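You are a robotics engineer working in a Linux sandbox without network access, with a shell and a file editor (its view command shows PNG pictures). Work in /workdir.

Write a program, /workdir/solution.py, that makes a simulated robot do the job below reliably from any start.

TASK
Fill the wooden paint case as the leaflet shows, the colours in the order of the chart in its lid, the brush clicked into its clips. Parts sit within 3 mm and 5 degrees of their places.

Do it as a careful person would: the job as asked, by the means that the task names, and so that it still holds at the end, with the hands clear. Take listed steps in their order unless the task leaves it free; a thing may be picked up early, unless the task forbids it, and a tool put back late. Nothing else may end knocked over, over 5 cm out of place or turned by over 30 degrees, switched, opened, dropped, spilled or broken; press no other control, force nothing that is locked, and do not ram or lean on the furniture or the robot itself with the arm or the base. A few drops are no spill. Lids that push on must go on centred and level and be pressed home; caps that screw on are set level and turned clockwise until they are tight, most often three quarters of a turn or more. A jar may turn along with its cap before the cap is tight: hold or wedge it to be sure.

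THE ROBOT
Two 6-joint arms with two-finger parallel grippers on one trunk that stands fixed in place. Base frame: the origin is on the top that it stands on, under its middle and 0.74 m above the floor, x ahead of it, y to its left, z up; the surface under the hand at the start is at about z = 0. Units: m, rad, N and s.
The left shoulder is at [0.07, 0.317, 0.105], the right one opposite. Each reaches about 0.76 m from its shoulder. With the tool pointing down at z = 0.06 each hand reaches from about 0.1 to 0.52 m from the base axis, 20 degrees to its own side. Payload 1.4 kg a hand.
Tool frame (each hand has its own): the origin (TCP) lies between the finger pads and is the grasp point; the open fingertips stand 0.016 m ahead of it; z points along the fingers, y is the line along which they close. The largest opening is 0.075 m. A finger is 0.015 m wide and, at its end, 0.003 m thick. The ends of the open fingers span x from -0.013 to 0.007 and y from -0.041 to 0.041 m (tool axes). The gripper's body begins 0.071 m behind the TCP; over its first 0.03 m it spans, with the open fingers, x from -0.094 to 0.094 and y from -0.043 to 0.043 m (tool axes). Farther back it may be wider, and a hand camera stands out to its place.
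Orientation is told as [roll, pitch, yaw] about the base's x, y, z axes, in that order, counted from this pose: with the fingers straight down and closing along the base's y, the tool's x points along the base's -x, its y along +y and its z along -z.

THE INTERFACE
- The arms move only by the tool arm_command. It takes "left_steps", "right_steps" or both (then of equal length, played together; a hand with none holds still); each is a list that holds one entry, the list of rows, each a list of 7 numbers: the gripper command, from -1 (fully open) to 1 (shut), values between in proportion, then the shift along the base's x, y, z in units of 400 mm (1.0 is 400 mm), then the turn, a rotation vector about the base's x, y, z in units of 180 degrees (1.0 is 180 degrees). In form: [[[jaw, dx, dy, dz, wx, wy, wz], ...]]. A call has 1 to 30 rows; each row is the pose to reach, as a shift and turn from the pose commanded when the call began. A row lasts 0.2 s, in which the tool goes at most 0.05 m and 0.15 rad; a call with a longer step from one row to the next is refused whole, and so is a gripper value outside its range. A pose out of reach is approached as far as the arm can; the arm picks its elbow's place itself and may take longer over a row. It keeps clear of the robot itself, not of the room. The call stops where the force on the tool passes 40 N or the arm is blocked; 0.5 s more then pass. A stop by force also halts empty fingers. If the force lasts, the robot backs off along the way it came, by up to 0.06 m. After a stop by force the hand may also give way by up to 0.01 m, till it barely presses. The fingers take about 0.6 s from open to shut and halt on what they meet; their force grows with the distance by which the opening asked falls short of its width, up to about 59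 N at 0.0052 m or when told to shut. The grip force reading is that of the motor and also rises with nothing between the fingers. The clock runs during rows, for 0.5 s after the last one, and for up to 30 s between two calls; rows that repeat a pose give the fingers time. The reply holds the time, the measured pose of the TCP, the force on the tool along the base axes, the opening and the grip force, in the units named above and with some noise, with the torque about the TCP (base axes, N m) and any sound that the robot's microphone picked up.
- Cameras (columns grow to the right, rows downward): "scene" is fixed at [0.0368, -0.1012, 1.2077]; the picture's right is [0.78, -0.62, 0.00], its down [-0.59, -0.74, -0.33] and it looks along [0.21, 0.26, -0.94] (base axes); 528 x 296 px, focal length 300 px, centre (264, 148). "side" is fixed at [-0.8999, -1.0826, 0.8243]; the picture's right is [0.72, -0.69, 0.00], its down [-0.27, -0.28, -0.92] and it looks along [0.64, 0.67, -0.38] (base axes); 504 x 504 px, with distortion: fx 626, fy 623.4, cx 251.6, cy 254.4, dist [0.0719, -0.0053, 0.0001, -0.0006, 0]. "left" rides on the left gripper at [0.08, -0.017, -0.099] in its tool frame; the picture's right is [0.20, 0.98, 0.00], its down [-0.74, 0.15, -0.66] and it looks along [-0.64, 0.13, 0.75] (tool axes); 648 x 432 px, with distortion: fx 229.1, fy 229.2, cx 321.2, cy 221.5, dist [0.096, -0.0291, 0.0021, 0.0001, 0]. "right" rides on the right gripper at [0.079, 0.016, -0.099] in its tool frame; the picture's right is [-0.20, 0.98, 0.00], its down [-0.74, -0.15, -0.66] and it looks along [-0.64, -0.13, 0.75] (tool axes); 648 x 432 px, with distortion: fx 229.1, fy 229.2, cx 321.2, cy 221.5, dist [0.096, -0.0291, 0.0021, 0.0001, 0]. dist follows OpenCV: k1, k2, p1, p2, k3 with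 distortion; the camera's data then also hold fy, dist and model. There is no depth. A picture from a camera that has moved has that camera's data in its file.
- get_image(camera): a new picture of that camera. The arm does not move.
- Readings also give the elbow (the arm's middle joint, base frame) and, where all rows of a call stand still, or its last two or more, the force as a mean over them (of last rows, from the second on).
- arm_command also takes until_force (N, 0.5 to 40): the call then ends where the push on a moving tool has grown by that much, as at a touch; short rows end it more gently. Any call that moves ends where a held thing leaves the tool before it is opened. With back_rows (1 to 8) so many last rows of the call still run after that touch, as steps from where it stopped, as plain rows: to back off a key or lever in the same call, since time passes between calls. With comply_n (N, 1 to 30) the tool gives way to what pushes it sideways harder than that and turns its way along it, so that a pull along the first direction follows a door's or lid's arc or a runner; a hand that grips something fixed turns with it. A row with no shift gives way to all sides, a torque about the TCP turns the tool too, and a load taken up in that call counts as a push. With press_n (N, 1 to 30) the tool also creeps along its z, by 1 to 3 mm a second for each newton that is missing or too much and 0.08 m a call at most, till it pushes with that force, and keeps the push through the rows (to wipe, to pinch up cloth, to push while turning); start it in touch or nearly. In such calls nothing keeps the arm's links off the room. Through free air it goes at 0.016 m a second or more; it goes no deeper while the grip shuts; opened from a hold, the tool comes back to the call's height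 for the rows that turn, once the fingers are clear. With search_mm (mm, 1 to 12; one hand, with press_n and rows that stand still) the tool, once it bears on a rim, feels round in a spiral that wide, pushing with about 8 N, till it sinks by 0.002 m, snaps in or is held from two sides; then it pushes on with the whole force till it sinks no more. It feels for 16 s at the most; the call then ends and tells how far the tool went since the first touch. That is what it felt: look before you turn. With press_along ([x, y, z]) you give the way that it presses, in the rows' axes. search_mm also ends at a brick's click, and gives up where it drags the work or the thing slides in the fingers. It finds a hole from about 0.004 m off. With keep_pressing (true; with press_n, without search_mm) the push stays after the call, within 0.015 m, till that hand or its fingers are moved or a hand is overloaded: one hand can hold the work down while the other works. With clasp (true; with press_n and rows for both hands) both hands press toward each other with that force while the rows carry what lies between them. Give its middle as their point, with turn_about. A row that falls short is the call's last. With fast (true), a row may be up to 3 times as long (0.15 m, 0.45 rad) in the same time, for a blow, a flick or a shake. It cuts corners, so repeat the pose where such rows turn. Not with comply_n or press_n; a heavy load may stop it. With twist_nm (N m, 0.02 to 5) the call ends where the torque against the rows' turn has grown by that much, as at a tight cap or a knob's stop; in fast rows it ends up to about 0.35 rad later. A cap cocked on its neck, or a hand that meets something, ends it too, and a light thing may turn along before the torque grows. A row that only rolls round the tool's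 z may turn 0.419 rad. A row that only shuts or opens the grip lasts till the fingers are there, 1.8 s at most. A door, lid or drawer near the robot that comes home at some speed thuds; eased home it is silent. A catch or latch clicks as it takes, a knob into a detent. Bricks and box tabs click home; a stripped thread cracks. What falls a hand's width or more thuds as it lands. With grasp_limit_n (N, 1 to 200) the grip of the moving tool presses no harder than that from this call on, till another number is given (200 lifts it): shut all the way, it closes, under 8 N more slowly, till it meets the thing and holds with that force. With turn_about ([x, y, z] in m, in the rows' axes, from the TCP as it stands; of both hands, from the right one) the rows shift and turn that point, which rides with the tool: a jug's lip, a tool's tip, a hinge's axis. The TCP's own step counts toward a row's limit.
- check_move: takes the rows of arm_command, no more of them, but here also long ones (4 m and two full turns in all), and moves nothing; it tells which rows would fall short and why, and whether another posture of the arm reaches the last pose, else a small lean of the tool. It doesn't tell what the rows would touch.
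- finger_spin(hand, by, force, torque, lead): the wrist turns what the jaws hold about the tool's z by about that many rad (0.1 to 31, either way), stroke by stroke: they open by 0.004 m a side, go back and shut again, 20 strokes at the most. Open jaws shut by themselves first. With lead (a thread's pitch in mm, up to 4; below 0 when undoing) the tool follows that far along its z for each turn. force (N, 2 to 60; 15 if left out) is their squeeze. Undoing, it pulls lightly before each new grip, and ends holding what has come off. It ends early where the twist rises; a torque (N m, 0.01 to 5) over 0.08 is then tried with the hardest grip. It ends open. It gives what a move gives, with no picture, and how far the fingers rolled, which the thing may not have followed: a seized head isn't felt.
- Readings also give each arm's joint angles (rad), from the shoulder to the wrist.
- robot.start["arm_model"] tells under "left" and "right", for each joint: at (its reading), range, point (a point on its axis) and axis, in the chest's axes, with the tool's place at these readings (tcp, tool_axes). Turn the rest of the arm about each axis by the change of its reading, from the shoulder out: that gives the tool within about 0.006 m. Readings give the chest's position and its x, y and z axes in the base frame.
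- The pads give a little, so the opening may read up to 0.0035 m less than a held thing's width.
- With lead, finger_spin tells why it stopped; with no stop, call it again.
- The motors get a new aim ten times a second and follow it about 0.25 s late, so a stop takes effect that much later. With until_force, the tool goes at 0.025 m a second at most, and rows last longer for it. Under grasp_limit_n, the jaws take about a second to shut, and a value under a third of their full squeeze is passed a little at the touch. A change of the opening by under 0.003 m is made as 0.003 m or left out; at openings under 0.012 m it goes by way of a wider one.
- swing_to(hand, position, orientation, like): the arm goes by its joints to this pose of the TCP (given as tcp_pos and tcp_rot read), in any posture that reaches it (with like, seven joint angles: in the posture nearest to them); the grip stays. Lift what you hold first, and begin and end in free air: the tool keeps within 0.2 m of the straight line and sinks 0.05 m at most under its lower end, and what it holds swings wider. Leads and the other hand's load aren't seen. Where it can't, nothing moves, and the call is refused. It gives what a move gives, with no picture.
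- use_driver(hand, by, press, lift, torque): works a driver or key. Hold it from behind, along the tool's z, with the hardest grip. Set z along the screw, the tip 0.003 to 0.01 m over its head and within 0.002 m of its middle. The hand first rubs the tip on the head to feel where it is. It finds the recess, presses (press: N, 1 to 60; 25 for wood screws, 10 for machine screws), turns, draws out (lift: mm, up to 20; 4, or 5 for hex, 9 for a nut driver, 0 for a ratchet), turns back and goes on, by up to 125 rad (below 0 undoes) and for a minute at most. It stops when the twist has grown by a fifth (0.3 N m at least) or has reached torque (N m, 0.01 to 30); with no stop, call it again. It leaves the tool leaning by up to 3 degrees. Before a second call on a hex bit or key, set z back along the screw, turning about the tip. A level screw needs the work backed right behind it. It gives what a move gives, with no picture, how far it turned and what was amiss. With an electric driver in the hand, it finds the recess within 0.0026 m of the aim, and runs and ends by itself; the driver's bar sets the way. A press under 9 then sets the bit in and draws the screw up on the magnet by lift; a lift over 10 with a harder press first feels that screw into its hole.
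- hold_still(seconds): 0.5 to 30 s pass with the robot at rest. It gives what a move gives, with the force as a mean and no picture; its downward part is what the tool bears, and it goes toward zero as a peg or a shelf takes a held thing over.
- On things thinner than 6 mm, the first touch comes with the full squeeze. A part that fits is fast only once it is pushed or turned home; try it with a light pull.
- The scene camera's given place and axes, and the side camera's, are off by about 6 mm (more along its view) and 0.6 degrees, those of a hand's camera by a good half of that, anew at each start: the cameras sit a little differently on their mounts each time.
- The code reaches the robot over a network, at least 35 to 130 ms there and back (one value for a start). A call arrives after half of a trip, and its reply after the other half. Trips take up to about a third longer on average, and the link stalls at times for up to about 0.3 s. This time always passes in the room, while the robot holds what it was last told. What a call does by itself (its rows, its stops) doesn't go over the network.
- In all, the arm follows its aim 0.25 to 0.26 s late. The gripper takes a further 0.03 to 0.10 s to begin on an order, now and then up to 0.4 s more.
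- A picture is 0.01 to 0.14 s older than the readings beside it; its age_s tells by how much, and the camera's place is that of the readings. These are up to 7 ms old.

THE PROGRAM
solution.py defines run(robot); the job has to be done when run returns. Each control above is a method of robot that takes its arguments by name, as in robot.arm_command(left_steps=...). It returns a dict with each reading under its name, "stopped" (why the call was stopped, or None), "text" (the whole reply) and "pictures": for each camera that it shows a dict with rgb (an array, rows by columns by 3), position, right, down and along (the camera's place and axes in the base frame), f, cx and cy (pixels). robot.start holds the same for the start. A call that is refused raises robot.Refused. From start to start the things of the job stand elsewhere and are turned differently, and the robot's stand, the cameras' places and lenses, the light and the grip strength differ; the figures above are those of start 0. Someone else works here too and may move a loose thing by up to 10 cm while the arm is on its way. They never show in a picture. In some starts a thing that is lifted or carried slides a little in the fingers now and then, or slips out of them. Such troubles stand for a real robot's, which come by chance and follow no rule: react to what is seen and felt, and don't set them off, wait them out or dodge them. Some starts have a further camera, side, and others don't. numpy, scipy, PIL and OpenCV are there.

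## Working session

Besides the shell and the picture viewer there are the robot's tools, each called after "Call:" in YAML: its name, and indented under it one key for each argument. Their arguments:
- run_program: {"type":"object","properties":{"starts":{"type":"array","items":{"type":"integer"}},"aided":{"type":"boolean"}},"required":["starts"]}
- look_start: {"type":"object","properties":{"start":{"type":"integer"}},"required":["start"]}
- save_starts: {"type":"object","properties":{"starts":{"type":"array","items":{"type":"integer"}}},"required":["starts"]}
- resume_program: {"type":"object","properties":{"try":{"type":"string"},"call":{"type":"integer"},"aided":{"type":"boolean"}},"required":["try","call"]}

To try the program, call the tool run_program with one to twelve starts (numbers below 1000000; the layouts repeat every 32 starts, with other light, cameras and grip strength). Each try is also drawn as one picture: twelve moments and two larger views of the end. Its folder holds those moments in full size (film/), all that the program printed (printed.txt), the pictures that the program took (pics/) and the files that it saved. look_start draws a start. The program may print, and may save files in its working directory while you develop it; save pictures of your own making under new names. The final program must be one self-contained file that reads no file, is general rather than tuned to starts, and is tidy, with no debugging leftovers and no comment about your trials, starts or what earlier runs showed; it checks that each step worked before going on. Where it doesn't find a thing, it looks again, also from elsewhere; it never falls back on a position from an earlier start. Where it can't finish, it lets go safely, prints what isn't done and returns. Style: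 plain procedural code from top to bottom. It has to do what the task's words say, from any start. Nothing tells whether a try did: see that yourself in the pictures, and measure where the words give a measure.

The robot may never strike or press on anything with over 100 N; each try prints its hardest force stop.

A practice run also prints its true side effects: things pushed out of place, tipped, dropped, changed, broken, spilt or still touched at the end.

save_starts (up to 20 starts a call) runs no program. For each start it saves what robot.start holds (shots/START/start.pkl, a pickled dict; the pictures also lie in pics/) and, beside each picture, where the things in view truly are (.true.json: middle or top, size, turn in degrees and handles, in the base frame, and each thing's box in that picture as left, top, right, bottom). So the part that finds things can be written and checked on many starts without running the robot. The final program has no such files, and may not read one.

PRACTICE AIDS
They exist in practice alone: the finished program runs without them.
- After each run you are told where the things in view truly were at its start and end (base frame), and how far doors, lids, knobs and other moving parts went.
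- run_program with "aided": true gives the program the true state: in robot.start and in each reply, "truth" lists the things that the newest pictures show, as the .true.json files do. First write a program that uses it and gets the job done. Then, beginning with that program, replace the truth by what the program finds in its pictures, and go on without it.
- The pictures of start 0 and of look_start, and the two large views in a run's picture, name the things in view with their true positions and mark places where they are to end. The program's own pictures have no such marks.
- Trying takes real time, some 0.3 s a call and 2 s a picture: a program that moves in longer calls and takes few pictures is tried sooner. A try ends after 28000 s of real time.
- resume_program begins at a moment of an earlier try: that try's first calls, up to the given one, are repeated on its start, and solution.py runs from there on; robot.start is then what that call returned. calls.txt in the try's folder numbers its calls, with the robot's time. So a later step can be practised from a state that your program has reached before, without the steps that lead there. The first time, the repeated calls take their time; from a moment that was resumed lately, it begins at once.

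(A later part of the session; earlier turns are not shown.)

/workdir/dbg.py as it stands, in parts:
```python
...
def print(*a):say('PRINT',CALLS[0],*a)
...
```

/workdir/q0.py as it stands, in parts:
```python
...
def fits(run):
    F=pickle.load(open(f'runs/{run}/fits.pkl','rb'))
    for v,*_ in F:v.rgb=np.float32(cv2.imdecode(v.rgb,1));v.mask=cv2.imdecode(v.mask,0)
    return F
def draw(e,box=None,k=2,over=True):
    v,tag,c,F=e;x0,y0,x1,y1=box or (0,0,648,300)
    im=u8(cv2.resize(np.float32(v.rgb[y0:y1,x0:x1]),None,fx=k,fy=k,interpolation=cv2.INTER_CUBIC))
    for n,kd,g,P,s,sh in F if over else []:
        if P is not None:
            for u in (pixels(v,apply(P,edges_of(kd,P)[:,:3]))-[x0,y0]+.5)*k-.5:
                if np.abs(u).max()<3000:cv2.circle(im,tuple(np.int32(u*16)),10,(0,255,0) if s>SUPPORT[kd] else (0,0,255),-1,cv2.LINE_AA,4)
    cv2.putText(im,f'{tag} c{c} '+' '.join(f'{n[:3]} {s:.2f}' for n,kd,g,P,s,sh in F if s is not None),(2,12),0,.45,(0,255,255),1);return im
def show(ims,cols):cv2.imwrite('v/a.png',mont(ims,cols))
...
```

```bash
cd /workdir && cat src/j_handle.py src/z_run.py; cat dbg.py t5.py q0.py ed.py
```

```text
# ---------------------------------------------------------------- handling the parts

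def tool_now(arm):
    return true_tool(arm, arm.q)


def steer(arm, tools, pushes=None, pace=.012):
    """Move through true tool poses, allowing for sag and friction; at each, push with the given force."""
    aims, q, drag = [arm.aim], arm.q, arm.drag
    for tool, push in zip(tools, np.zeros((len(tools), 3)) if pushes is None else pushes):
        goal = readings_for(arm, tool)
        q, drag = goal, np.clip(drag + 4 * (goal - q), -FRICTION, FRICTION)
        aims.append(np.clip(goal + arm.sag + drag + give(goal, push), LOWER - .01, UPPER + .01))
    return play(arm, [q for a, b in zip(aims, aims[1:]) for q in eased(arm, a, b, pace)] + aims[-1:])


def reach(arm, tool, tolerance=1.2 * MM):
    """Bring the tool to a pose in free air."""
    for _ in range(5):
        steer(arm, [tool])
        note_sag(arm, .6)
        if norm((tool - tool_now(arm))[:3, 3] * [1, 1, .7]) < tolerance:
            break


def relax(arm):
    """Stop pushing."""
    steer(arm, [tool_now(arm)], [[0, 0, -.3]])


def set_jaws(arm, opening, **options):
    play(arm, [arm.aim] * 3, opening, **options)


def locate(view, thing, spread=spread_of(2, 1.5, .5, 2)):
    """Bring a thing's pose up to date; tells whether the picture bears it out."""
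    fit = thing.pose is not None and measure(view, thing, thing.pose, spread)
    if fit and fit.support > SUPPORT[thing.kind]:
        set_pose(thing, fit.place)
        return True
    return False


# How far a part may be from where it was gripped, in the tool's axes: as it is, and after it has slid.
IN_GRIP = np.diag(np.r_[np.array([1.2, .4, 1.2]) * MM, np.array([.6, 2, .6]) * DEG])
SLID = np.diag(np.r_[np.array([4, .6, 4]) * MM, np.array([1.5, 10, 1.5]) * DEG])


def look_at_load(arm):
    """Take a picture and measure how the part sits in the fingers."""
    thing, view = arm.held, look(arm)
    tool = view.pose @ inv(true_mount(arm))
    tight, loose = (measure(view, thing, tool @ thing.gripped, adjoint(inv(thing.gripped)) @ s) for s in (IN_GRIP, SLID))
    if tight and loose.support > max(SUPPORT[thing.kind], tight.support + .12):
        thing.in_hand = thing.gripped = true_mount(arm) @ loose.pose
    elif tight and tight.support > SUPPORT[thing.kind]:
        thing.in_hand = true_mount(arm) @ tight.pose
    thing.pose = tool @ thing.in_hand
    return view


def take_hold(thing, pick):
    """Go to the part, making sure of its place on the way, and shut the fingers on it."""
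    arm = pick.arm

    def tool(distance):
        return along(pick.way, distance) @ level(thing.pose, thing.pose[2, 3]) @ pick.hold

    travel(arm, readings_for(arm, tool(HOVER)), pick.width + PICK_GAP)
    planned, view = thing.pose, look(arm)
    learn_from(view)
    if not locate(view, thing, spread_of(3, 2, .5, 4)):
        lose(thing)
        identify([view])
        raise Trouble(f'the {thing.name} is not where it was')
    if norm(twist(inv(planned) @ thing.pose) * [1, 1, 0, 0, 0, .05 * (thing.kind != 'dipper')]) > .012:
        raise Trouble(f'the {thing.name} has been moved')
    reach(arm, tool(.016), 2 * MM)
    if not locate(look(arm), thing):
        raise Trouble(f'the {thing.name} is out of sight')
    reach(arm, tool(0))
    set_jaws(arm, 0, grasp_limit_n=SQUEEZE[thing.kind])
    if not .5 * pick.width - .001 < arm.width < pick.width + .004:
        raise Trouble(f'the {thing.name} is not between the fingers')


def pick_up(thing, pick):
    arm = pick.arm
    take_hold(thing, pick)
    error = twist(inv(tool_now(arm)) @ level(thing.pose, thing.pose[2, 3]) @ pick.hold)
    thing.in_hand = thing.gripped = motion(error * [1, 0, 1, 0, 1, 0]) @ inv(pick.hold)
    arm.held, thing.held, thing.body = thing, True, None
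    steer(arm, [along(pick.way, HOVER) @ tool_now(arm)], pace=.02)


def held_costs(arm, paths):
    grip = np.array([(inv(arm.held.in_hand), arm.width + .001, 0)], GRIP)
    return put_costs(arm, paths, grip, obstacles(arm, [arm.held.name]), SLACK)[:, 0]


def let_go(arm, thing):
    """Open as far as there is room, and draw back."""
    relax(arm)
    tool, widths = tool_now(arm), arm.width + np.array([.0045, .007, .01, .014])
    room = clearance(arm, np.tile(np.clip(arm.q, LOWER, UPPER), (len(widths), 1)), widths, obstacles(arm, [thing.name]))
    set_jaws(arm, widths[max(0, (room > min(.0015, room[0] - 1e-4)).sum() - 1) * (room[0] > .0005)])
    arm.held, thing.held = None, False
    steer(arm, [shift(0, 0, HOVER) @ tool])


def set_down(arm, spots):
    """Stand the part on the table, where it can be gripped anew."""
    thing, (paths, onward) = arm.held, spots
    paths = (paths[:, None] @ TURNS[thing.kind][:, None]).reshape(-1, len(LIFTS), 4, 4)
    cost = held_costs(arm, paths) + np.repeat(onward, len(TURNS[thing.kind]))
    if not np.isfinite(cost).any():
        raise Trouble(f'there is nowhere to set the {thing.name} down')
    path = paths[cost.argmin()]
    travel(arm, readings_for(arm, path[-1] @ inv(thing.in_hand)))
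    learn_from(look_at_load(arm))
    reach(arm, path[1] @ inv(thing.in_hand), 2 * MM)
    steer(arm, [path[0] @ inv(thing.in_hand)] * 2, [[0, 0, 0], [0, 0, -1]], .005)
    thing.pose = level(tool_now(arm) @ thing.in_hand, path[0, 2, 3])
    let_go(arm, thing)
    view = look(arm)
    if not locate(view, thing, spread_of(3, 2, .5, 5)):
        lose(thing)
        identify([view])


def off_seat(thing, pose):
    """How far a part at this pose is from its place: sideways, upward and in tilt."""
    place = SEATS[thing.name]
    T = inv(world.things[place.parent].pose @ place.home) @ pose
    return norm(T[:2, 3]), T[2, 3], np.arcsin(min(1, norm(T[2, :1 if thing.kind == 'brush' else 2])))


def slide_in(arm, tools, lead):
    """Dip the leading end in, slide up to the wall and level out, with a light push and a little shaking."""
    steps = [(DIPPED, 0, 0, 0), (DIPPED, 0, 0, 1.5), (DIPPED, 0, .7, 2), (DIPPED, 0, -.7, 2), (AGAINST, .8, .6, 1.5),
             (AGAINST, 1.2, -.6, 1.5), (AGAINST, 1.2, 0, 2), (HOME, .5, 0, 2), (HOME, 0, .8, 2.5), (HOME, -.8, 0, 2.5),
             (HOME, 0, -.8, 2.5), (HOME, .4, 0, 2.5), (HOME, 0, 0, 1.2)]
    steer(arm, [tools[step[0]] for step in steps], apply(spin(2, lead), np.array(steps)[:, 1:] * [1, 1, -1]), .006)


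def click_in(arm, tools):
    """Press the brush down, harder and harder, until the clips take it."""
    steer(arm, [tools[DIPPED]] * 5, [[0, 0, 0], [0, 0, -2], [.7, .7, -3], [-.7, -.7, -3], [0, 0, -3]], .006)
    for force in range(8, 33, 4):
        reply = steer(arm, [tools[DIPPED]], [[0, 0, -force]], .008)
        if 'click' in reply['text']:
            break
    steer(arm, [tools[HOME]], [[0, 0, -1]])


def put_in(arm):
    """Put the part into its seat, and let go only when it is seen to be in; False if this grip doesn't get it there."""
    thing = arm.held
    place = SEATS[thing.name]
    parent, tried = world.things[place.parent], np.zeros(len(place.paths))
    for _ in range(4):
        cost = held_costs(arm, seat_paths(thing)) + 2 * tried
        if not np.isfinite(cost).any():
            return False
        k = cost.argmin()
        tried += place.leads == place.leads[k]
        travel(arm, readings_for(arm, seat_paths(thing)[k, ABOVE] @ inv(thing.in_hand)))
        view = look_at_load(arm)
        learn_from(view)
        if not locate(view, parent):
            raise Trouble(f'the {parent.name} is out of sight')
        if np.isinf(held_costs(arm, seat_paths(thing)[k, None])[0]):
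            continue
        for _ in range(4):
            reach(arm, seat_paths(thing)[k, READY] @ inv(thing.in_hand), .9 * MM)
            locate(look_at_load(arm), parent, spread_of(1, 1, .3, .5))
            if norm((seat_paths(thing)[k, READY] - thing.pose)[:2, 3]) < 1.2 * MM:
                break
        tools = seat_paths(thing)[k] @ inv(thing.in_hand)
        if thing.kind == 'brush':
            click_in(arm, tools)
        else:
            slide_in(arm, tools, heading(parent.pose) + place.leads[k])
        locate(look_at_load(arm), parent, spread_of(1.5, 1.5, .4, .6))
        sideways, upward, _ = off_seat(thing, thing.pose)
        if sideways < 3 * MM and upward < .5 * place.depth:
            let_go(arm, thing)
            thing.pose, thing.done = parent.pose @ place.home, True
            check_seat(look(arm), thing)
            return True
        relax(arm)
        steer(arm, [shift(0, 0, HOVER - upward) @ tool_now(arm)])
    return False


def check_seat(view, thing):
    """Tell from a picture whether a part sits in its place; if the picture leaves that open, nothing changes."""
    place = SEATS[thing.name]
    parent = world.things[place.parent]
    if not locate(view, parent):
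        return
    home = parent.pose @ place.home
    tight, loose = (measure(view, thing, home, s) for s in (spread_of(.7, .7, 1, 1), spread_of(3, 3, 7, 5)))
    if tight and tight.share > .4:
        fit = loose if loose.support > max(.75, tight.support + .08) else tight
        sideways, upward, tilt = off_seat(thing, fit.place)
        if fit.support > .68:
            thing.done = sideways < 2.5 * MM and upward < 2 * MM and tilt < 5 * DEG
            thing.pose = home if thing.done else fit.place
        elif fit.support < .7 * SUPPORT[thing.kind]:
            lose(thing)


def put_aside(thing):
    pick = thing.kind in GRIPS and plan_pick(thing, direct=False)
    if not pick:
        raise Trouble(f'the {thing.name} cannot be gripped')
    pick_up(thing, pick)
    set_down(pick.arm, pick.spots)


def in_the_way(goal):
    """The things that the case would run into on its way to this pose."""
    case = world.things['case']
    blocks = [b for share in (.3, .6, 1) for b in placed('case', along((goal - case.pose)[:3, 3], share) @ case.pose)]

    def gap(thing, blocks):
        return distances(np.pad(apply(thing.pose, surface_points(thing.kind)), ((0, 0), (0, 1))), blocks)

    return [thing for thing in world.things.values() if thing.pose is not None and thing is not case and not thing.done
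            and gap(thing, blocks) < min(.006, gap(thing, placed('case', case.pose)) - .001)]


def hardship(thing):
    """How hard it is to get at the part and at its seat. A part that is not found is taken to be under the lid."""
    case = world.things['case']
    if thing.pose is None:
        return 60 + 500 * (inv(world.case_home) @ case.pose)[1, 3]
    pick = best_pick(thing, GRIPS[thing.kind], lambda arm, useful: 0)
    rough = not pick and thing.kind in SMALL and best_pick(thing, rough_grips(thing.kind), lambda arm, useful: 5)
    seat_cost = min((seat_costs(arm, thing) + GRIPS[thing.kind]['cost']).min() for arm in world.arms)
    return ((pick or rough).cost if pick or rough else 60) + min(seat_cost, 30)


def better_case_pose(thing):
    """Where the case should stand to make this part easier; None if moving it would not help."""
    case = world.things['case']
    now, best, least = case.pose, None, hardship(thing) - 3
    for distance, way in grid([CASE_PLAY, 2 * CASE_PLAY], np.arange(0, 360, 30) * DEG):
        goal = world.case_home @ shift(distance * np.cos(way), distance * np.sin(way), 0)
        goal = along((goal - now)[:3, 3] * [1, 1, 0], 1) @ now
        blocking = in_the_way(goal)
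        corners = apply(goal, surface_points('case'))
        on_table = (corners[:, :2] @ WALL_NORMALS < world.table_reach).all()
        if on_table and distances(np.pad(corners, ((0, 0), (0, 1))), BLOCKS['stand']) > .01 and all(
                other.kind in GRIPS and other is not thing for other in blocking):
            set_pose(case, goal)
            cost = hardship(thing) + len(blocking) + 25 * (distance > CASE_PLAY)
            set_pose(case, now)
            if cost < least:
                best, least = goal, cost
    return best


def slide_case(goal):
    """Clear the way, and slide the case over the table by a clip of the insert."""
    case, insert = world.things['case'], world.things['insert']
    for thing in in_the_way(goal):
        put_aside(thing)
    pick = best_pick(insert, GRIPS['insert'], lambda arm, useful: 0)
    if not pick or in_the_way(goal):
        raise Trouble('the case cannot be moved')
    arm, push = pick.arm, np.array([0, 0, -1.])
    take_hold(insert, pick)
    start, way, case.body = tool_now(arm), (goal - case.pose)[:3, 3] * [1, 1, 0], None
    for share in np.minimum(1, np.arange(1, 36) * .006 / norm(way)):
        steer(arm, [along(way, share) @ start], [push], .006)
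        miss = share * way - (tool_now(arm) - start)[:3, 3]
        push[:2] = np.clip(push[:2] + 120 * miss[:2], -12, 12)
        if share == 1 and norm(miss[:2]) < .003:
            break
    set_pose(case, level(tool_now(arm) @ inv(start) @ case.pose))
    let_go(arm, insert)
    locate(look(arm), insert, spread_of(3, 1.5, .5, 2))


def lay_out():
    """The things of the job, in the leaflet's order."""
    names = ['case', 'leaflet', 'rest', 'insert', *CHART, 'first dipper', 'second dipper', 'eraser', 'brush']
    world.things = {name: Bag(name=name, kind='pan' if name in CHART else name.split()[-1], pose=None,
                              last=None, body=None, held=False, done=False)
                    for name in names}
    world.views, world.sightings, world.surveyed = [], [], False


def first_glance(robot):
    """The table reaches at least as far as the hands start out, and as far as the scene camera shows it."""
    hands = np.array([robot.start[name + '_tcp_pos'][:2] for name in ('left', 'right')])
    world.table_reach = (hands @ WALL_NORMALS).max(0) + .1
    extend_table(as_view(robot.start['pictures']['scene']))


def seek(thing):
    """Look for a thing that is lost: round its last place first, and then all over the table."""
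    views, weights = [], within_reach(world.arms)
    if thing.last is not None:
        weights = .03 * weights + around(thing.last)
    for _ in range(8):
        if thing.pose is None:
            look_further(world.arms, views, weights)
            identify(views)
        if thing.pose is None and views and thing.name in SEATS and thing.last is not None and thing.last[2, 3] > .005:
            check_seat(views[-1], thing)


def recover():
    """After a trouble: find out what the hands still hold, put that down safely, and get the fingers clear."""
    for arm in world.arms:
        if arm.astray:
            arm.astray = False
            swing(arm, np.clip(arm.q, LOWER, UPPER))
        if arm.parked:
            continue
        thing = arm.held
        if thing and arm.width < .003:
            thing.pose, thing.held, arm.held = tool_now(arm) @ thing.in_hand, False, None
            lose(thing)
        if not arm.held:
            set_jaws(arm, max(arm.opening, arm.width + .006))
        tool = tool_now(arm)
        for up in (shift(0, 0, HOVER) @ tool, tool @ shift(0, 0, -HOVER)):
            q = readings_for(arm, up)
            if tool[2, 3] < .06 and room_for(arm)(q[None]) > room_for(arm)(np.clip(arm.q, LOWER, UPPER)[None]):
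                steer(arm, [up])
                break


def attempt(step, *arguments):
    """Do a step; if it goes wrong, say so and get ready to go on."""
    for action in (lambda: step(*arguments), recover, recover):
        try:
            action()
            return
        except (Trouble, world.robot.Refused) as trouble:
            print(trouble)


def carry_on(thing):
    """Bring a part one stage nearer to its seat."""
    for arm in world.arms:
        if arm.held and not (arm.held is thing and put_in(arm)):
            set_down(arm, free_spots(arm.held))
    for other in (world.things['case'], thing):
        if other.pose is None:
            seek(other)
    if thing.done or world.things['case'].pose is None:
        return
    pick = None if thing.pose is None else plan_pick(thing)
    if (not pick or pick.cost > 16) and world.things['insert'].done:
        goal = better_case_pose(thing)
        if goal is not None:
            slide_case(goal)
            return
    if not pick:
        raise Trouble(f"the {thing.name} cannot be {'found' if thing.pose is None else 'gripped'}")
    pick_up(thing, pick)
    if pick.spots or not put_in(pick.arm):
        set_down(pick.arm, pick.spots or free_spots(thing))


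def inspect():
    """Look at the case from above and check every part that has been put in."""
    views = []
    for _ in range(3):
        look_further(world.arms, views, around(world.things['case'].pose))
    for thing in contents()[1:]:
        quality = sight_quality(np.array([view.pose for view in views]), thing.pose[None, :3, 3] + [0, 0, .016], tall_blocks())
        check_seat(views[quality.argmax()], thing)


def run(robot):
    lay_out()
    first_glance(robot)
    wake_up(robot)
    survey()
    world.case_home = world.things['case'].pose
    for _ in range(3):
        for name in SEATS:
            thing = world.things[name]
            for _ in range(6):
                if not thing.done and (name == 'insert' or world.things['insert'].done):
                    attempt(carry_on, thing)
        if world.things['insert'].done:
            attempt(inspect)
        if len(contents()) == len(SEATS):
            break
    for arm in world.arms:
        attempt(park, arm)
    left = [name for name in SEATS if not world.things[name].done]
    print('not done: ' + ', '.join(left) if left else 'The case is filled.')

import pickle,time
np.set_printoptions(precision=1,suppress=True,linewidth=170,legacy='1.25')
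TRUE={};CALLS=[0];LOG=[];FITS=[];TAG=[''];JL=[];SEEN=set()
def say(*a):LOG.append(' '.join(str(x) for x in a))
class Spy:
    def __init__(s,r):s.r=r;s.start=r.start;s.Refused=r.Refused;s.keep(r.start);s.clock=0
    def keep(s,rep):
        for t in rep.get('truth') or []:TRUE[t['name']]=t
    def __getattr__(s,n):
        def f(**k):
            rep=getattr(s.r,n)(**k);CALLS[0]+=1;s.keep(rep);s.clock=rep.get('clock',s.clock)
            odd=[l for l in rep.get('text','').split('\n') if n!='get_image' and not l.startswith(('left_','right_','clock','chest')) and l.strip()]
            if rep.get('stopped') or (odd and str(odd) not in SEEN) or 'sound' in str(odd):say('   !!',CALLS[0],rep.get('stopped'),str(odd)[:300]);SEEN.add(str(odd))
            return rep
        return f
def tname(t):return {'case':'wooden paint case','insert':'white pan insert'}.get(t.name,t.name+' paint pan')
def tpose(t):
    x=TRUE.get(tname(t));return None if x is None else flat(*x['centre'][:2],x['yaw']*DEG,x['centre'][2]-{'case':.013,'insert':.0155,'pan':.008}[t.kind])
def mmdeg(T):return twist(T)*np.r_[[1e3]*3,[1/DEG]*3]
def slim(v):
    w=Bag(**{k:x for k,x in vars(v).items() if k not in('pans',)});w.rgb=v.rgb.astype(np.uint8);return w
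def save(tag):
    d=dict(vars(world));d['robot']=None;R=[(v,v.rgb) for v in world.views]
    for v,r in R:v.rgb=r.astype(np.uint8)
    pickle.dump((d,TRUE),open(tag+'.pkl','wb'))
    for v,r in R:v.rgb=r
def report():
    P=[(t,tpose(t)) for t in world.things.values() if t.pose is not None and tpose(t) is not None]
    if len(P)>3:
        A=np.array([T[:2,3] for t,T in P]);B=np.array([t.pose[:2,3] for t,T in P]);ok=norm(A-B)<.04
        a,b=(A-A[ok].mean(0))@[1,1j],(B-B[ok].mean(0))@[1,1j];ang=np.angle((b*a.conj())[ok].sum());e=np.abs(a*np.exp(1j*ang)-b)*1e3
        say('  err median',np.median(e).round(1),'bad',[(t.name,x.round(1)) for (t,T),x in zip(P,e) if x>2.5])
    say('  views',len(world.views),'missing',[t.name for t in world.things.values() if t.pose is None],'clock',world.robot.clock,'calls',CALLS[0],'cpu',round(time.process_time()))
def wrap(name):
    def deco(g):
        f=globals()[name];globals()[name]=lambda *a,**k:g(f,*a,**k)
    return deco
@wrap('measure')
def _(f,view,thing,pose,spread):
    r=f(view,thing,pose,spread)
    if TAG[0]:
        if not FITS or FITS[-1][0] is not view:FITS.append((view,TAG[0],CALLS[0],[]))
        FITS[-1][3].append((thing.name,thing.kind,inv(view.pose)@pose,r and r.pose,r and r.support,r and r.share));thing.dbg=r and (round(r.support,2),round(r.share,2))
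    return r
@wrap('play')
def _(f,arm,*a,**k):
    r=f(arm,*a,**k);JL.append((CALLS[0],arm.name,arm.aim,arm.q,arm.force,np.array(r[arm.name+'_ft_torque']),arm.width));return r
def rel(t):
    H=world.things[SEATS[t.name].parent].pose@SEATS[t.name].home
    return min((mmdeg(inv(H)@t.pose@S) for S in TURNS[t.kind]),key=lambda x:norm(x[3:]))
def f1(x):return '['+' '.join('%.1f'%v for v in x)+']'
@wrap('look_at_load')
def _(f,arm):
    t=arm.held;old=t.gripped;v=f(arm);F=FITS[-1][3]
    say('   c%d load'%CALLS[0],[x[4] and round(x[4],2) for x in F[:2]],'SLID'*(old is not t.gripped),f1(mmdeg(t.in_hand@inv(old))),'w%.1f'%(arm.width*1e3),'F',f1(arm.force));return v
@wrap('locate')
def _(f,view,thing,*a):
    old=thing.pose;r=f(view,thing,*a);h=view.arm.held
    say('   c%d loc'%CALLS[0],thing.name,getattr(thing,'dbg',0),f1(mmdeg(inv(old)@thing.pose)) if r else 'FAILED','rel '+f1(rel(h)) if h else '');return r
@wrap('lose')
def _(f,t):say('   LOST',t.name,getattr(t,'dbg',0));f(t)
@wrap('plan_pick')
def _(f,t,*a,**k):
    TAG[0]=t.name;t0=time.process_time();p=f(t,*a,**k)
    say(t.name,'call',CALLS[0],p and (p.arm.name,round(p.cost,1),'w',round(p.width*1e3),'lean',round(np.arccos(-p.hold[2,2])/DEG),'via spot' if p.spots else ''),'%.1fs'%(time.process_time()-t0));return p
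@wrap('off_seat')
def _(f,t,pose):
    r=f(t,pose)
    if t.held:say('   c%d IN'%CALLS[0],t.name,f1([r[0]*1e3,r[1]*1e3,r[2]/DEG]),'ok' if r[0]<.003 and r[1]<.5*SEATS[t.name].depth else 'MISSED')
    return r
@wrap('put_in')
def _(f,arm):
    r=f(arm)
    if not r:say('   NO WAY IN')
    return r
@wrap('seek')
def _(f,t):say('   SEEK',t.name,CALLS[0]);TAG[0]='seek';f(t);say('   found',t.pose is not None)
@wrap('slide_case')
def _(f,goal):
    c=world.things['case'];say('SLIDE',CALLS[0],f1(mmdeg(inv(c.pose)@goal)),[t.name for t in in_the_way(goal)]);f(goal);say('   slid',f1(mmdeg(inv(goal)@c.pose)))
@wrap('better_case_pose')
def _(f,t):t0=time.process_time();r=f(t);say('   better case pose',r is not None,'%.1fs'%(time.process_time()-t0));return r
@wrap('check_seat')
def _(f,view,t):
    f(view,t);par=world.things[SEATS[t.name].parent];F=[x for x in FITS[-1][3] if x[0]==t.name and x[3] is not None][-2:]
    say('   c%d seat'%CALLS[0],t.name,t.done,*['%.2f/%.2f %s'%(x[4],x[5],f1(mmdeg(inv(x[2])@x[3])[:5])) for x in F],
        'TRUE '+f1(mmdeg(inv(tpose(par)@SEATS[t.name].home)@tpose(t))[:3]) if tpose(t) is not None and tpose(par) is not None else '')
@wrap('survey')
def _(f):f();report();save('survey')
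def print(*a):say('PRINT',CALLS[0],*a)
@wrap('run')
def _(f,robot):
    try:f(Spy(robot));report()
    except Exception:
        import traceback;say('CRASH',traceback.format_exc());raise
    finally:finish();save('end')
def finish():
    out=[]
    for v,tag,c,F in FITS:
        w=slim(v);w.hand=v.arm.name;w.arm=None;w.rgb=cv2.imencode('.jpg',w.rgb,[1,97,cv2.IMWRITE_JPEG_SAMPLING_FACTOR,cv2.IMWRITE_JPEG_SAMPLING_FACTOR_444])[1];w.mask=cv2.imencode('.png',w.mask)[1];w.labels=None;out.append((w,tag,c,F))
    pickle.dump(out,open('fits.pkl','wb'));pickle.dump(JL,open('joints.pkl','wb'));open('log.txt','w').write('\n'.join(LOG)+'\n')
def resume(robot,f):
    d,T=pickle.load(open(f,'rb'));vars(world).update(d);TRUE.update(T);world.robot=Spy(robot)
    for v in world.views:v.rgb=np.float32(v.rgb)
    note(robot.start)
def run(robot):
    resume(robot,'/workdir/runs/012_start19/survey.pkl');say(repr(robot.start['text']),list(robot.start));T=world.things
    for a in world.arms:a.sag=np.zeros(6);a.drag=np.zeros(6)
    world.case_home=T['case'].pose
    try:
        attempt(carry_on,T['insert']);say('CALL',CALLS[0]);save('insert')
        for n in ('brush','yellow','orange'):
            attempt(carry_on,T[n])
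        slide_case(T['case'].pose@shift(-.07,-.01,0))
    except Exception:
        import traceback;say('CRASH',traceback.format_exc())
    finally:finish()
@wrap('click_in')
def _(f,arm,tools):
    global steer
    s0=steer
    def s(*a,**k):
        r=s0(*a,**k);say('   press',a[2][-1],'F',f1(arm.force),'z %.1f'%((tool_now(arm)-tools[HOME])[2,3]*1e3));locate(look_at_load(arm),world.things['insert'],spread_of(2,3,.7,1));return r
    steer=s
    try:f(arm,tools)
    finally:steer=s0
from p0 import *
exec(open('dbg.py').read().split('def wrap')[0]);say=print
def replay(s):
    lay_out();st,log,r=pickle.load(open(f'runs/007_start{s}/log.pkl','rb'));setup(st);first_glance(Bag(start=st))
    for h,p,way,aim,q,tr in log:
        a=world.arms[h=='right'];a.way=way;world.views.append(as_view(p,a))
    TRUE.clear()
    for f in glob.glob(f'shots/{s}/pics/*.true.json'):
        for t in json.load(open(f))['things']:TRUE[t['name']]=t
    calibrate_on_colours()
    for v in world.views:extend_table(v)
    identify(world.views);world.robot=Bag(clock=0);calibrate_on_things()
def crop(v,pose,kind,half=40,k=3,txt='',more=()):
    c=project(v,pose[None,:3,3]+[0,0,.01])[0];c=np.int32(np.clip(c,half,np.array([648,432])-half))
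    im=u8(cv2.resize(np.float32(v.rgb[c[1]-half:c[1]+half,c[0]-half:c[0]+half]),None,fx=k,fy=k,interpolation=cv2.INTER_CUBIC))
    for P,kd,col in [(pose,kind,(0,255,0))]+[(P,kd,(255,0,255)) for P,kd in more]:
      if kd:
        for u in (project(v,apply(P,edges_of(kd,inv(v.pose)@P)[:,:3]))-c+half+.5)*k-.5:
            if np.abs(u).max()<2000:cv2.circle(im,tuple(np.int32(u*16)),10,col,-1,cv2.LINE_AA,4)
    cv2.putText(im,txt,(2,12),0,.42,(0,255,255),1);return im
def best_views(pose,n,but=None):
    q=sight_quality(np.array([v.pose for v in world.views]),pose[None,:3,3]+[0,0,.03],tall_blocks(but))[:,0];return [world.views[k] for k in np.argsort(-q)[:n]]
def restore(f):
    d,T=pickle.load(open(f,'rb'));vars(world).update(d);TRUE.clear();TRUE.update(T);world.robot=Bag(clock=0)
    for v in world.views:v.rgb=np.float32(v.rgb)
    for t in world.things.values():vars(t).update({k:x for k,x in dict(last=None,body=None,held=False).items() if not hasattr(t,k)})
def fits(run):
    F=pickle.load(open(f'runs/{run}/fits.pkl','rb'))
    for v,*_ in F:v.rgb=np.float32(cv2.imdecode(v.rgb,1));v.mask=cv2.imdecode(v.mask,0)
    return F
def draw(e,box=None,k=2,over=True):
    v,tag,c,F=e;x0,y0,x1,y1=box or (0,0,648,300)
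    im=u8(cv2.resize(np.float32(v.rgb[y0:y1,x0:x1]),None,fx=k,fy=k,interpolation=cv2.INTER_CUBIC))
    for n,kd,g,P,s,sh in F if over else []:
        if P is not None:
            for u in (pixels(v,apply(P,edges_of(kd,P)[:,:3]))-[x0,y0]+.5)*k-.5:
                if np.abs(u).max()<3000:cv2.circle(im,tuple(np.int32(u*16)),10,(0,255,0) if s>SUPPORT[kd] else (0,0,255),-1,cv2.LINE_AA,4)
    cv2.putText(im,f'{tag} c{c} '+' '.join(f'{n[:3]} {s:.2f}' for n,kd,g,P,s,sh in F if s is not None),(2,12),0,.45,(0,255,255),1);return im
def show(ims,cols):cv2.imwrite('v/a.png',mont(ims,cols))
def misses(view,T,edges,reach=2.):
    offsets,strength,slope=edge_profiles(view,T,edges,reach+.5)
    peaks=(strength[:,1:-1]>=strength[:,:-2])&(strength[:,1:-1]>strength[:,2:])
    k=(peaks*np.minimum(strength[:,1:-1],40)*np.exp(-(offsets[1:-1]/reach)**2)).argmax(1)
    a,b,c=(strength[np.arange(len(k)),k+j] for j in range(3))
    miss=offsets[k+1]+.25*np.clip((a-c)/np.minimum(a-2*b+c,-1e-6),-1,1);found=peaks[np.arange(len(k)),k]&(b>4)
    return miss,found*np.minimum(b/15,1),slope,b
def tune(items,model,p,sd,rounds=8):
    # items: [view,T_cam,blocks,spread]; model(p,eye)->edges (same rows for all p)
    p=np.array(p,float)
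    for r in range(rounds):
        H=np.diag(np.array(sd,float)**-2.);g=np.zeros(len(p));tot=[]
        for it in items:
            v,T,bl,sp=it;eye=inv(T)[:3,3];E=model(p,eye);ok=in_sight(v,apply(v.pose@T,E[:,:3]),bl)
            if ok.sum()<16:continue
            E=E[ok];m,w,S,_=misses(v,T,E,3 if r<2 else 2);w=w/(1+(m/(1.2 if r<3 else .6))**2)**2
            Jp=np.array([((model(p+1e-3*e,eye)[ok,:3]-E[:,:3])*S[:,:3]).sum(1)/1e-3 for e in np.eye(len(p))]).T
            A=np.c_[S,E[:,9]];W=inv(sp);P0=np.zeros((7,7));P0[:6,:6]=W.T@W*.16;P0[6,6]=2
            AA=A.T@(A*w[:,None])+P0;AJ=A.T@(Jp*w[:,None]);Am=A.T@(w*m)
            H+=Jp.T@(Jp*w[:,None])-AJ.T@np.linalg.solve(AA,AJ);g+=Jp.T@(w*m)-AJ.T@np.linalg.solve(AA,Am);it.append((AA,AJ,Am));tot.append(np.median(np.abs(m[w>.05])))
        d=np.linalg.solve(H,g);p+=d
        for it in items:
            if len(it)>4:AA,AJ,Am=it.pop();it[1]=it[1]@motion(np.linalg.solve(AA,Am-AJ@d)[:6])
    print('p',np.round(p,2).tolist(),'sd',np.round(.3*np.sqrt(np.diag(inv(H))),2).tolist(),'miss',np.round(np.mean(tot),3),len(tot));return p
def sub(f,a,b):
    import glob
    f=glob.glob('/workdir/src/'+f+'_*.py')[0];s=open(f).read();assert s.count(a)==1,(f,s.count(a),a);open(f,'w').write(s.replace(a,b,1))
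def cut(f,a,b,new):
    import glob
    f=glob.glob('/workdir/src/'+f+'_*.py')[0];s=open(f).read();i=s.index(a);j=s.index(b,i+1) if b else len(s);open(f,'w').write(s[:i]+new+s[j:])
```

```bash
cd /workdir && cat runs/014_start19/log.txt | cut -c1-260; ls runs/014_start19; grep -n -i -E "click|sound|thud" -r runs/0*/calls.txt runs/0*/printed.txt | head
```

```text
'taken' ['stopped', 'text', 'clock', 'left_tcp_pos', 'left_tcp_rot', 'left_contact_force', 'left_ft_torque', 'left_grip_width', 'left_grip_force', 'left_joint angles', 'left_elbow', 'right_tcp_pos', 'right_tcp_rot', 'right_contact_force', 'right_ft_torque', 'r
insert call 0 ('right', 2.5, 'w', 16, 'lean', 40, '') 0.1s
   !! 1 None ["right joints allow a turn about the tool's z of: [2.443, -1.571]"]
   c2 loc insert (0.99, 0.84) [-0.3 0.1 -0.3 0.1 -0.0 0.1] 
   c4 loc insert (0.93, 0.84) [0.2 -0.2 0.0 -0.0 0.0 -0.0] 
   !! 8 None ["right joints allow a turn about the tool's z of: [1.396, -2.618]"]
   c9 load [0.93, 0.93]  [-0.5 -0.0 -0.4 0.1 -0.0 0.1] w15.9 F [0.9 2.0 -0.9]
   c9 loc case (0.95, 0.34) [-0.9 -0.3 0.3 0.1 -0.0 -0.1] rel [5.3 -3.2 28.9 -1.2 -1.4 0.0]
   c15 load [0.94, 0.94]  [-0.5 0.0 -0.4 0.1 -0.1 0.2] w15.9 F [0.3 -0.3 -2.0]
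   c15 loc case (0.9, 0.34) [1.0 0.7 -0.1 -0.1 0.0 -0.2] rel [1.8 -1.0 25.1 -0.0 -1.1 0.0]
   c21 load [0.93, 0.93]  [-0.5 0.0 -0.4 0.1 -0.0 0.2] w15.9 F [-1.1 -1.5 -1.3]
   c21 loc case (0.92, 0.36) [0.1 -0.3 -0.4 -0.0 -0.0 0.0] rel [1.6 -1.5 21.8 -0.5 -0.9 0.0]
   c23 load [0.93, 0.93]  [-0.5 0.0 -0.3 0.1 -0.0 0.2] w15.9 F [0.0 1.3 -1.3]
   c23 loc case (0.88, 0.35) [-0.4 -0.0 0.3 0.1 0.0 0.0] rel [2.7 -0.5 23.0 -0.2 -1.2 0.1]
   c26 load [0.88, 0.89]  [-0.4 0.0 -0.6 0.1 -0.1 0.2] w15.9 F [0.2 0.5 -0.6]
   c26 loc case (0.81, 0.53) [-0.6 -0.5 -0.2 -0.1 0.1 -0.0] rel [0.3 0.1 0.1 0.1 -0.0 0.0]
   c26 IN insert [0.3 0.1 0.1] ok
   c30 loc case (0.96, 0.58) [0.5 -0.1 -0.0 -0.1 -0.1 -0.1] 
   c30 seat insert True 0.99/0.72 [0.1 0.4 -0.2 0.3 0.0] 0.98/0.72 [0.1 0.4 -0.2 0.3 0.0] TRUE [-0.8 -0.3 1.0]
CALL 30
brush call 30 ('left', 0.8, 'w', 8, 'lean', 8, '') 0.3s
   !! 31 None ["right joints allow a turn about the tool's z of: [1.92, -2.269]"]
   !! 32 None ["right joints allow a turn about the tool's z of: [2.269, -2.269]"]
   !! 33 None ["left joints allow a turn about the tool's z of: [0.524, -3.665]"]
   c35 loc brush (0.96, 0.59) [-1.9 -0.3 -0.7 0.0 -0.1 0.2] 
   c37 loc brush (0.93, 0.6) [-0.4 0.0 -1.1 0.0 -0.1 -0.2] 
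   !! 43 None ["left joints allow a turn about the tool's z of: [1.047, -3.142]"]
   c44 load [1.0, 1.0]  [0.0 0.3 -1.1 -0.1 1.2 0.2] w6.8 F [0.5 0.1 0.7]
   c44 loc insert (0.96, 0.71) [-0.1 1.1 -0.2 0.1 0.1 -0.1] rel [0.2 1.5 37.2 0.0 -0.9 0.3]
   c50 load [0.96, 1.0]  [-0.9 0.8 -0.3 -0.4 -1.4 -0.0] w6.8 F [-0.2 0.8 0.3]
   c50 loc insert (0.96, 0.72) [-0.6 0.3 -0.0 0.0 -0.0 0.1] rel [-2.2 2.0 9.8 -0.0 2.7 -0.5]
   c53 load [1.0, 1.0]  [-0.8 0.6 0.0 -0.2 -0.0 0.6] w6.8 F [-0.2 0.6 -0.6]
   c53 loc insert (0.92, 0.71) [0.2 -0.2 -0.3 -0.0 -0.0 -0.0] rel [-0.0 0.9 11.6 0.0 -1.3 0.0]
   press [0, 0, -3] F [0.8 -0.6 0.4] z -0.5
   c55 load [None, None]  [-0.8 0.6 0.0 -0.2 -0.0 0.6] w6.8 F [0.8 -0.6 0.4]
   c55 loc insert (0.87, 0.7) [1.1 -2.3 -0.0 -0.2 -0.0 -0.1] rel [0.6 -1.3 -0.7 0.3 -0.3 -0.4]
   press [0, 0, -8] F [0.2 1.5 3.1] z -3.0
   c57 load [None, None]  [-0.8 0.6 0.0 -0.2 -0.0 0.6] w6.8 F [0.2 1.5 3.1]
   c57 loc insert (0.87, 0.7) [-0.1 -1.3 -1.7 -0.3 0.0 -0.1] rel [0.7 -1.3 -1.3 0.5 -0.4 -0.2]
   press [0, 0, -12] F [1.1 -0.4 8.3] z -4.3
   c59 load [None, None]  [-0.8 0.6 0.0 -0.2 -0.0 0.6] w6.8 F [1.1 -0.4 8.3]
   c59 loc insert (0.87, 0.7) [-0.3 -1.3 -1.3 -0.4 0.1 -0.0] rel [0.7 -1.3 -1.4 0.4 -0.2 -0.3]
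   press [0, 0, -16] F [4.3 -1.5 12.6] z -4.9
   c61 load [None, None]  [-0.8 0.6 0.0 -0.2 -0.0 0.6] w6.8 F [4.3 -1.5 12.6]
   c61 loc insert (0.87, 0.7) [0.2 -0.6 -0.8 -0.2 0.0 -0.0] rel [0.7 -1.3 -1.4 0.5 -0.3 -0.2]
   press [0, 0, -20] F [1.9 -0.3 14.2] z -6.4
   c63 load [None, None]  [-0.8 0.6 0.0 -0.2 -0.0 0.6] w6.8 F [1.9 -0.3 14.2]
   c63 loc insert (0.86, 0.69) [-0.3 -0.1 -1.5 -0.2 0.0 -0.0] rel [0.7 -1.3 -1.4 0.5 -0.3 -0.2]
   press [0, 0, -24] F [1.7 -1.6 18.5] z -9.7
   c65 load [None, None]  [-0.8 0.6 0.0 -0.2 -0.0 0.6] w6.8 F [1.7 -1.6 18.5]
   c65 loc insert (0.86, 0.69) [-0.7 -1.7 -2.9 -0.4 0.2 -0.0] rel [0.7 -1.3 -1.6 0.6 -0.3 -0.2]
   press [0, 0, -28] F [1.7 -0.3 21.6] z -10.9
   c67 load [None, None]  [-0.8 0.6 0.0 -0.2 -0.0 0.6] w6.8 F [1.7 -0.3 21.6]
   c67 loc insert (0.86, 0.7) [-0.1 -0.8 -1.4 -0.1 0.0 -0.0] rel [0.7 -1.4 -1.7 0.5 -0.3 -0.3]
   press [0, 0, -32] F [2.8 -1.4 23.8] z -15.2
   c69 load [None, None]  [-0.8 0.6 0.0 -0.2 -0.0 0.6] w6.8 F [2.8 -1.4 23.8]
   c69 loc insert (0.87, 0.69) [0.4 -0.4 -2.2 -0.3 0.1 -0.0] rel [0.7 -1.8 -3.6 0.4 -0.3 -0.2]
   press [0, 0, -1] F [1.1 0.1 -0.8] z -3.0
   c71 load [0.87, 1.0] SLID [-4.9 1.5 1.6 -1.7 -11.5 2.4] w6.8 F [1.1 0.1 -0.8]
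   c71 loc insert (0.41, 0.65) FAILED rel [-5.7 -9.2 9.0 -3.9 10.7 -4.7]
   c72 load [1.0, 1.0]  [-0.2 0.1 0.5 -0.1 -0.6 0.1] w6.8 F [1.1 0.1 -0.8]
   c72 loc insert (0.25, 0.65) FAILED rel [-6.2 -9.5 8.7 4.0 10.9 -5.7]
   c72 IN brush [11.3 8.7 11.1] MISSED
   !! 75 None ["left joints allow a turn about the tool's z of: [1.222, -2.967]"]
   c76 load [1.0, 1.0]  [0.5 -0.3 -0.8 0.2 1.9 0.0] w6.8 F [1.8 -0.9 0.5]
   c76 loc insert (0.26, 0.69) FAILED rel [1.6 0.7 37.7 0.0 -2.0 1.2]
PRINT 76 the insert is out of sight
   !! 77 None ["left joints allow a turn about the tool's z of: [1.571, -2.618]"]
   c78 load [0.9, 0.9]  [0.3 -0.4 -1.0 0.2 1.5 -0.2] w6.8 F [1.3 0.5 -0.6]
   c84 loc brush (0.92, 0.64) [1.3 0.9 -3.0 -0.0 -0.0 1.4] 
yellow call 84 ('left', 2.5, 'w', 24, 'lean', 24, '') 0.1s
   !! 85 None ["left joints allow a turn about the tool's z of: [2.443, -2.094]"]
   c86 loc yellow (1.0, 1.0) [-0.0 0.6 0.8 0.9 -0.2 0.0] 
   !! 87 None ["left joints allow a turn about the tool's z of: [2.443, -1.92]"]
   c88 loc yellow (1.0, 1.0) [0.3 0.5 0.5 -0.0 -0.1 0.2] 
   !! 92 None ["left joints allow a turn about the tool's z of: [2.443, -1.745]"]
   c93 load [0.95, 0.95]  [-0.3 -0.3 0.2 0.3 -0.3 -0.1] w23.1 F [-1.2 -0.7 -0.2]
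   c93 loc insert (0.32, 0.52) FAILED rel [-1.1 2.9 36.1 8.0 -0.4 -0.1]
PRINT 93 the insert is out of sight
   !! 95 None ["left joints allow a turn about the tool's z of: [2.269, -1.92]"]
   c96 load [1.0, 1.0]  [-0.1 0.0 -0.0 0.0 -0.4 0.1] w23.1 F [0.5 -0.3 -0.2]
   c102 loc yellow (1.0, 1.0) [-0.5 -0.2 0.9 0.7 -0.1 0.1] 
orange call 102 ('left', 4.0, 'w', 24, 'lean', 40, '') 0.1s
   !! 103 None ["left joints allow a turn about the tool's z of: [1.571, -2.443]"]
   c104 loc orange (1.0, 1.0) [0.3 0.8 0.1 0.2 -0.1 0.1] 
   c107 loc orange (1.0, 1.0) [0.6 0.5 1.0 -0.0 -0.2 0.4] 
   !! 114 None ["left joints allow a turn about the tool's z of: [2.443, -1.571]"]
   c115 load [1.0, 0.86]  [1.0 -0.2 0.6 -0.1 0.3 -0.1] w23.1 F [1.4 -0.3 -0.2]
   c115 loc insert (0.2, 0.61) FAILED rel [0.5 -4.2 30.8 -9.0 0.2 0.1]
PRINT 115 the insert is out of sight
SLIDE 116 [-70.0 -10.0 0.0 -0.0 0.0 -0.0] ['leaflet', 'brush']
CRASH Traceback (most recent call last):
  File "solution.py", line 1873, in run
    slide_case(T['case'].pose@shift(-.07,-.01,0))
    ~~~~~~~~~~^^^^^^^^^^^^^^^^^^^^^^^^^^^^^^^^^^^
  File "solution.py", line 1795, in <lambda>
    f=globals()[name];globals()[name]=lambda *a,**k:g(f,*a,**k)
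                                                    ~^^^^^^^^^^
  File "solution.py", line 1839, in _
    c=world.things['case'];say('SLIDE',CALLS[0],f1(mmdeg(inv(c.pose)@goal)),[t.name for t in in_the_way(goal)]);f(goal);say('   slid',f1(mmdeg(inv(goal)@c.pose)))
                                                                                                                ~^^^^^^
  File "solution.py", line 1627, in slide_case
    put_aside(thing)
    ~~~~~~~~~^^^^^^^
  File "solution.py", line 1575, in put_aside
    raise Trouble(f'the {thing.name} cannot be gripped')
<run_path>.Trouble: the leaflet cannot be gripped

calls.txt
film
film.png
fits.pkl
insert.pkl
joints.pkl
log.txt
pics
printed.txt
solution.py
```

```bash
cd /workdir && python3 -c "
from q0 import *
F=fits('014_start19')
for i,e in enumerate(F):print(i,e[1],e[2],[(x[0],x[4] and round(x[4],2)) for x in e[3]][:4])
"; tail -5 runs/014_start19/calls.txt | cut -c1-300
```

```text
0 insert 2 [('case', 0.93), ('insert', 0.99), ('orange', None), ('red', None)]
1 insert 4 [('insert', 0.93)]
2 insert 9 [('insert', 0.93), ('insert', 0.93), ('case', 0.95), ('yellow', None)]
3 insert 15 [('insert', 0.94), ('insert', 0.94), ('case', 0.9)]
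4 insert 21 [('insert', 0.93), ('insert', 0.93), ('case', 0.92)]
5 insert 23 [('insert', 0.93), ('insert', 0.93), ('case', 0.88)]
6 insert 26 [('insert', 0.88), ('insert', 0.89), ('case', 0.81)]
7 insert 30 [('case', 0.96), ('insert', 0.99), ('insert', 0.98)]
8 brush 35 [('case', 0.64), ('yellow', 1.0), ('pink', 0.71), ('blue', None)]
9 brush 37 [('brush', 0.93)]
10 brush 44 [('brush', 1.0), ('brush', 1.0), ('case', 0.98), ('yellow', None)]
11 brush 50 [('brush', 0.96), ('brush', 1.0), ('insert', 0.96)]
12 brush 53 [('brush', 1.0), ('brush', 1.0), ('insert', 0.92)]
13 brush 55 [('brush', None), ('brush', None), ('insert', 0.87)]
14 brush 57 [('brush', None), ('brush', None), ('insert', 0.87)]
15 brush 59 [('brush', None), ('brush', None), ('insert', 0.87)]
16 brush 61 [('brush', None), ('brush', None), ('insert', 0.87)]
17 brush 63 [('brush', None), ('brush', None), ('insert', 0.86)]
18 brush 65 [('brush', None), ('brush', None), ('insert', 0.86)]
19 brush 67 [('brush', None), ('brush', None), ('insert', 0.86)]
20 brush 69 [('brush', None), ('brush', None), ('insert', 0.87)]
21 brush 71 [('brush', 0.87), ('brush', 1.0), ('insert', 0.41)]
22 brush 72 [('brush', 1.0), ('brush', 1.0), ('insert', 0.25)]
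23 brush 76 [('brush', 1.0), ('brush', 1.0), ('case', 0.46), ('yellow', None)]
24 brush 78 [('brush', 0.9), ('brush', 0.9), ('case', 0.43), ('yellow', 0.83)]
25 brush 84 [('brush', 0.92)]
26 yellow 86 [('case', 0.43), ('yellow', 1.0), ('orange', None), ('red', None)]
27 yellow 88 [('yellow', 1.0)]
28 yellow 93 [('yellow', 0.95), ('yellow', 0.95), ('case', 0.43), ('orange', None)]
29 yellow 96 [('yellow', 1.0), ('yellow', 1.0), ('case', 0.36), ('orange', 0.94)]
30 yellow 102 [('yellow', 1.0)]
31 orange 104 [('case', None), ('yellow', 1.0), ('orange', 1.0), ('red', 1.0)]
32 orange 107 [('orange', 1.0)]
33 orange 115 [('orange', 1.0), ('orange', 0.86), ('case', 0.36), ('yellow', None)]
164 327.4 s arm_command
165 328.8 s arm_command
166 333.6 s arm_command
167 333.7 s get_image
168 335.6 s arm_command
```

```bash
cd /workdir && python3 -c "
from q0 import *
F=fits('014_start19')
show([draw(F[i],(150,40,600,280),1.6,False) for i in (12,13,14,17,20,21)],2)
"
```

```text
(no output)
```

View /workdir/v/a.png

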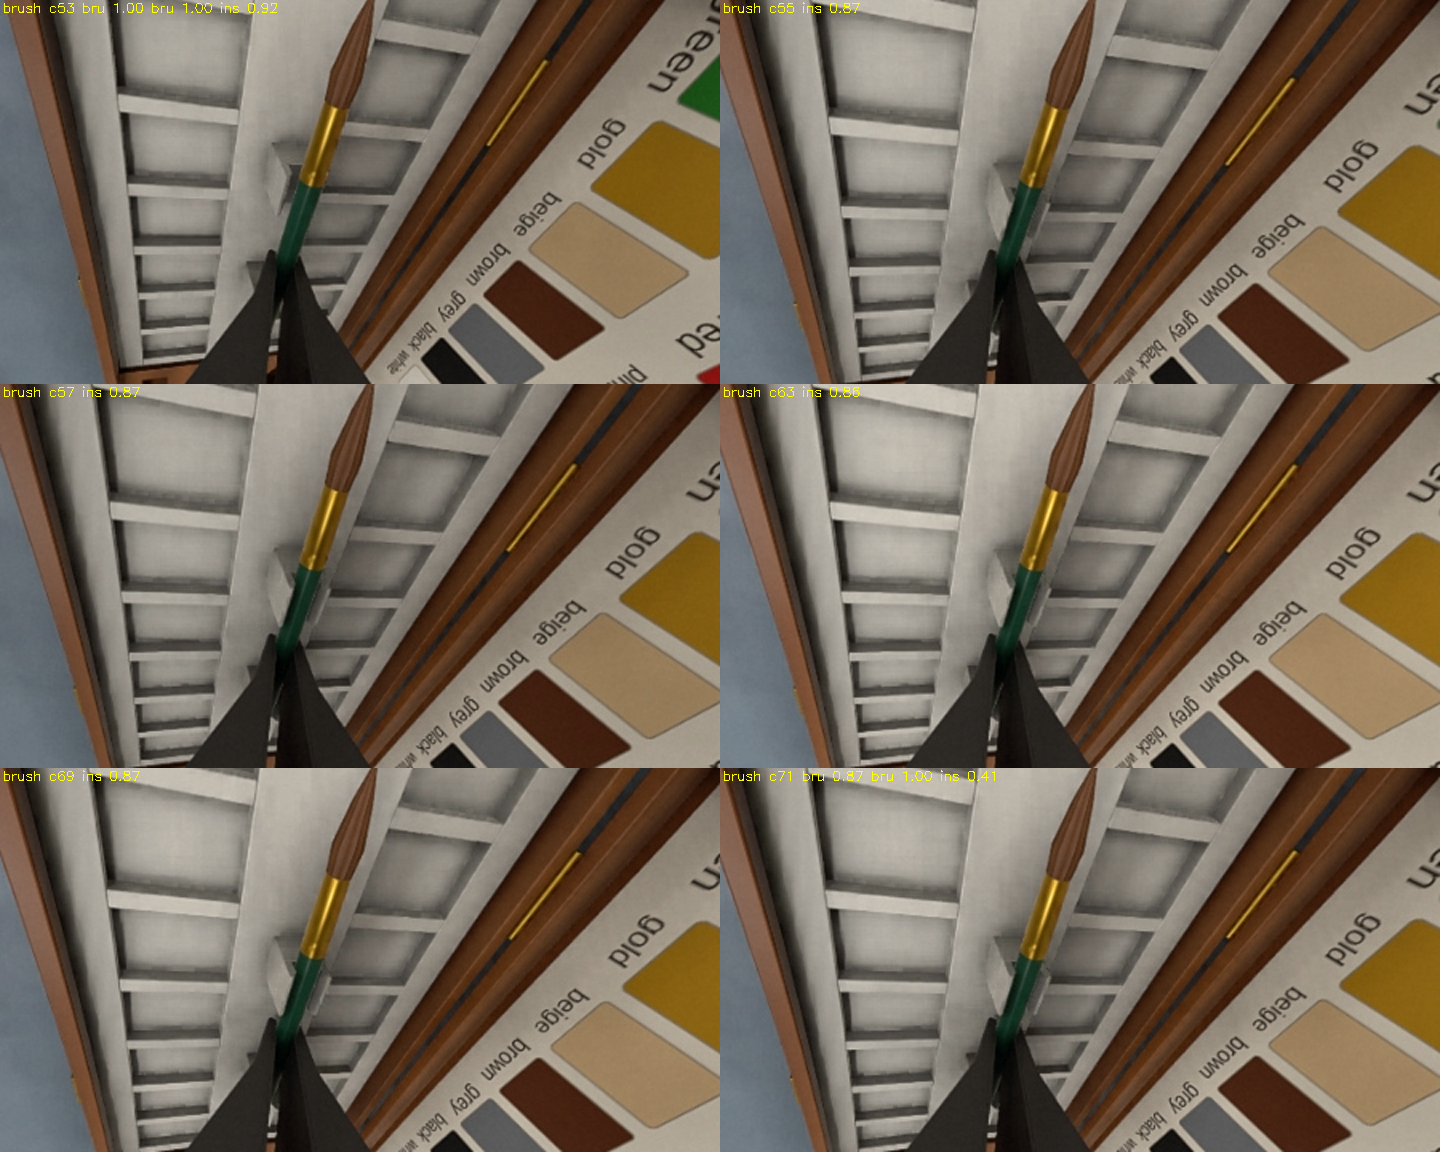

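```bash
cd /workdir && python3 -c "
from q0 import *
F=fits('014_start19')
show([draw(F[i],(300,110,380,220),4.5,False) for i in (12,13,17,19,20,21,22,23)],4)
"; grep -c . runs/014_start19/calls.txt; sed -n 115,130p runs/014_start19/calls.txt | cut -c1-200; cat runs/014_start19/printed.txt | cut -c1-300 | head
```

```text
168
115 255.5 s get_image
116 257.3 s arm_command
117 257.4 s get_image
118 259.1 s arm_command
119 259.2 s get_image
120 261.0 s arm_command
121 261.0 s get_image
122 266.3 s arm_command
123 266.4 s get_image
124 266.5 s get_image
125 267.5 s arm_command
126 269.1 s arm_command
127 270.5 s arm_command
128 270.6 s get_image
129 279.6 s arm_command
130 279.7 s get_image
```

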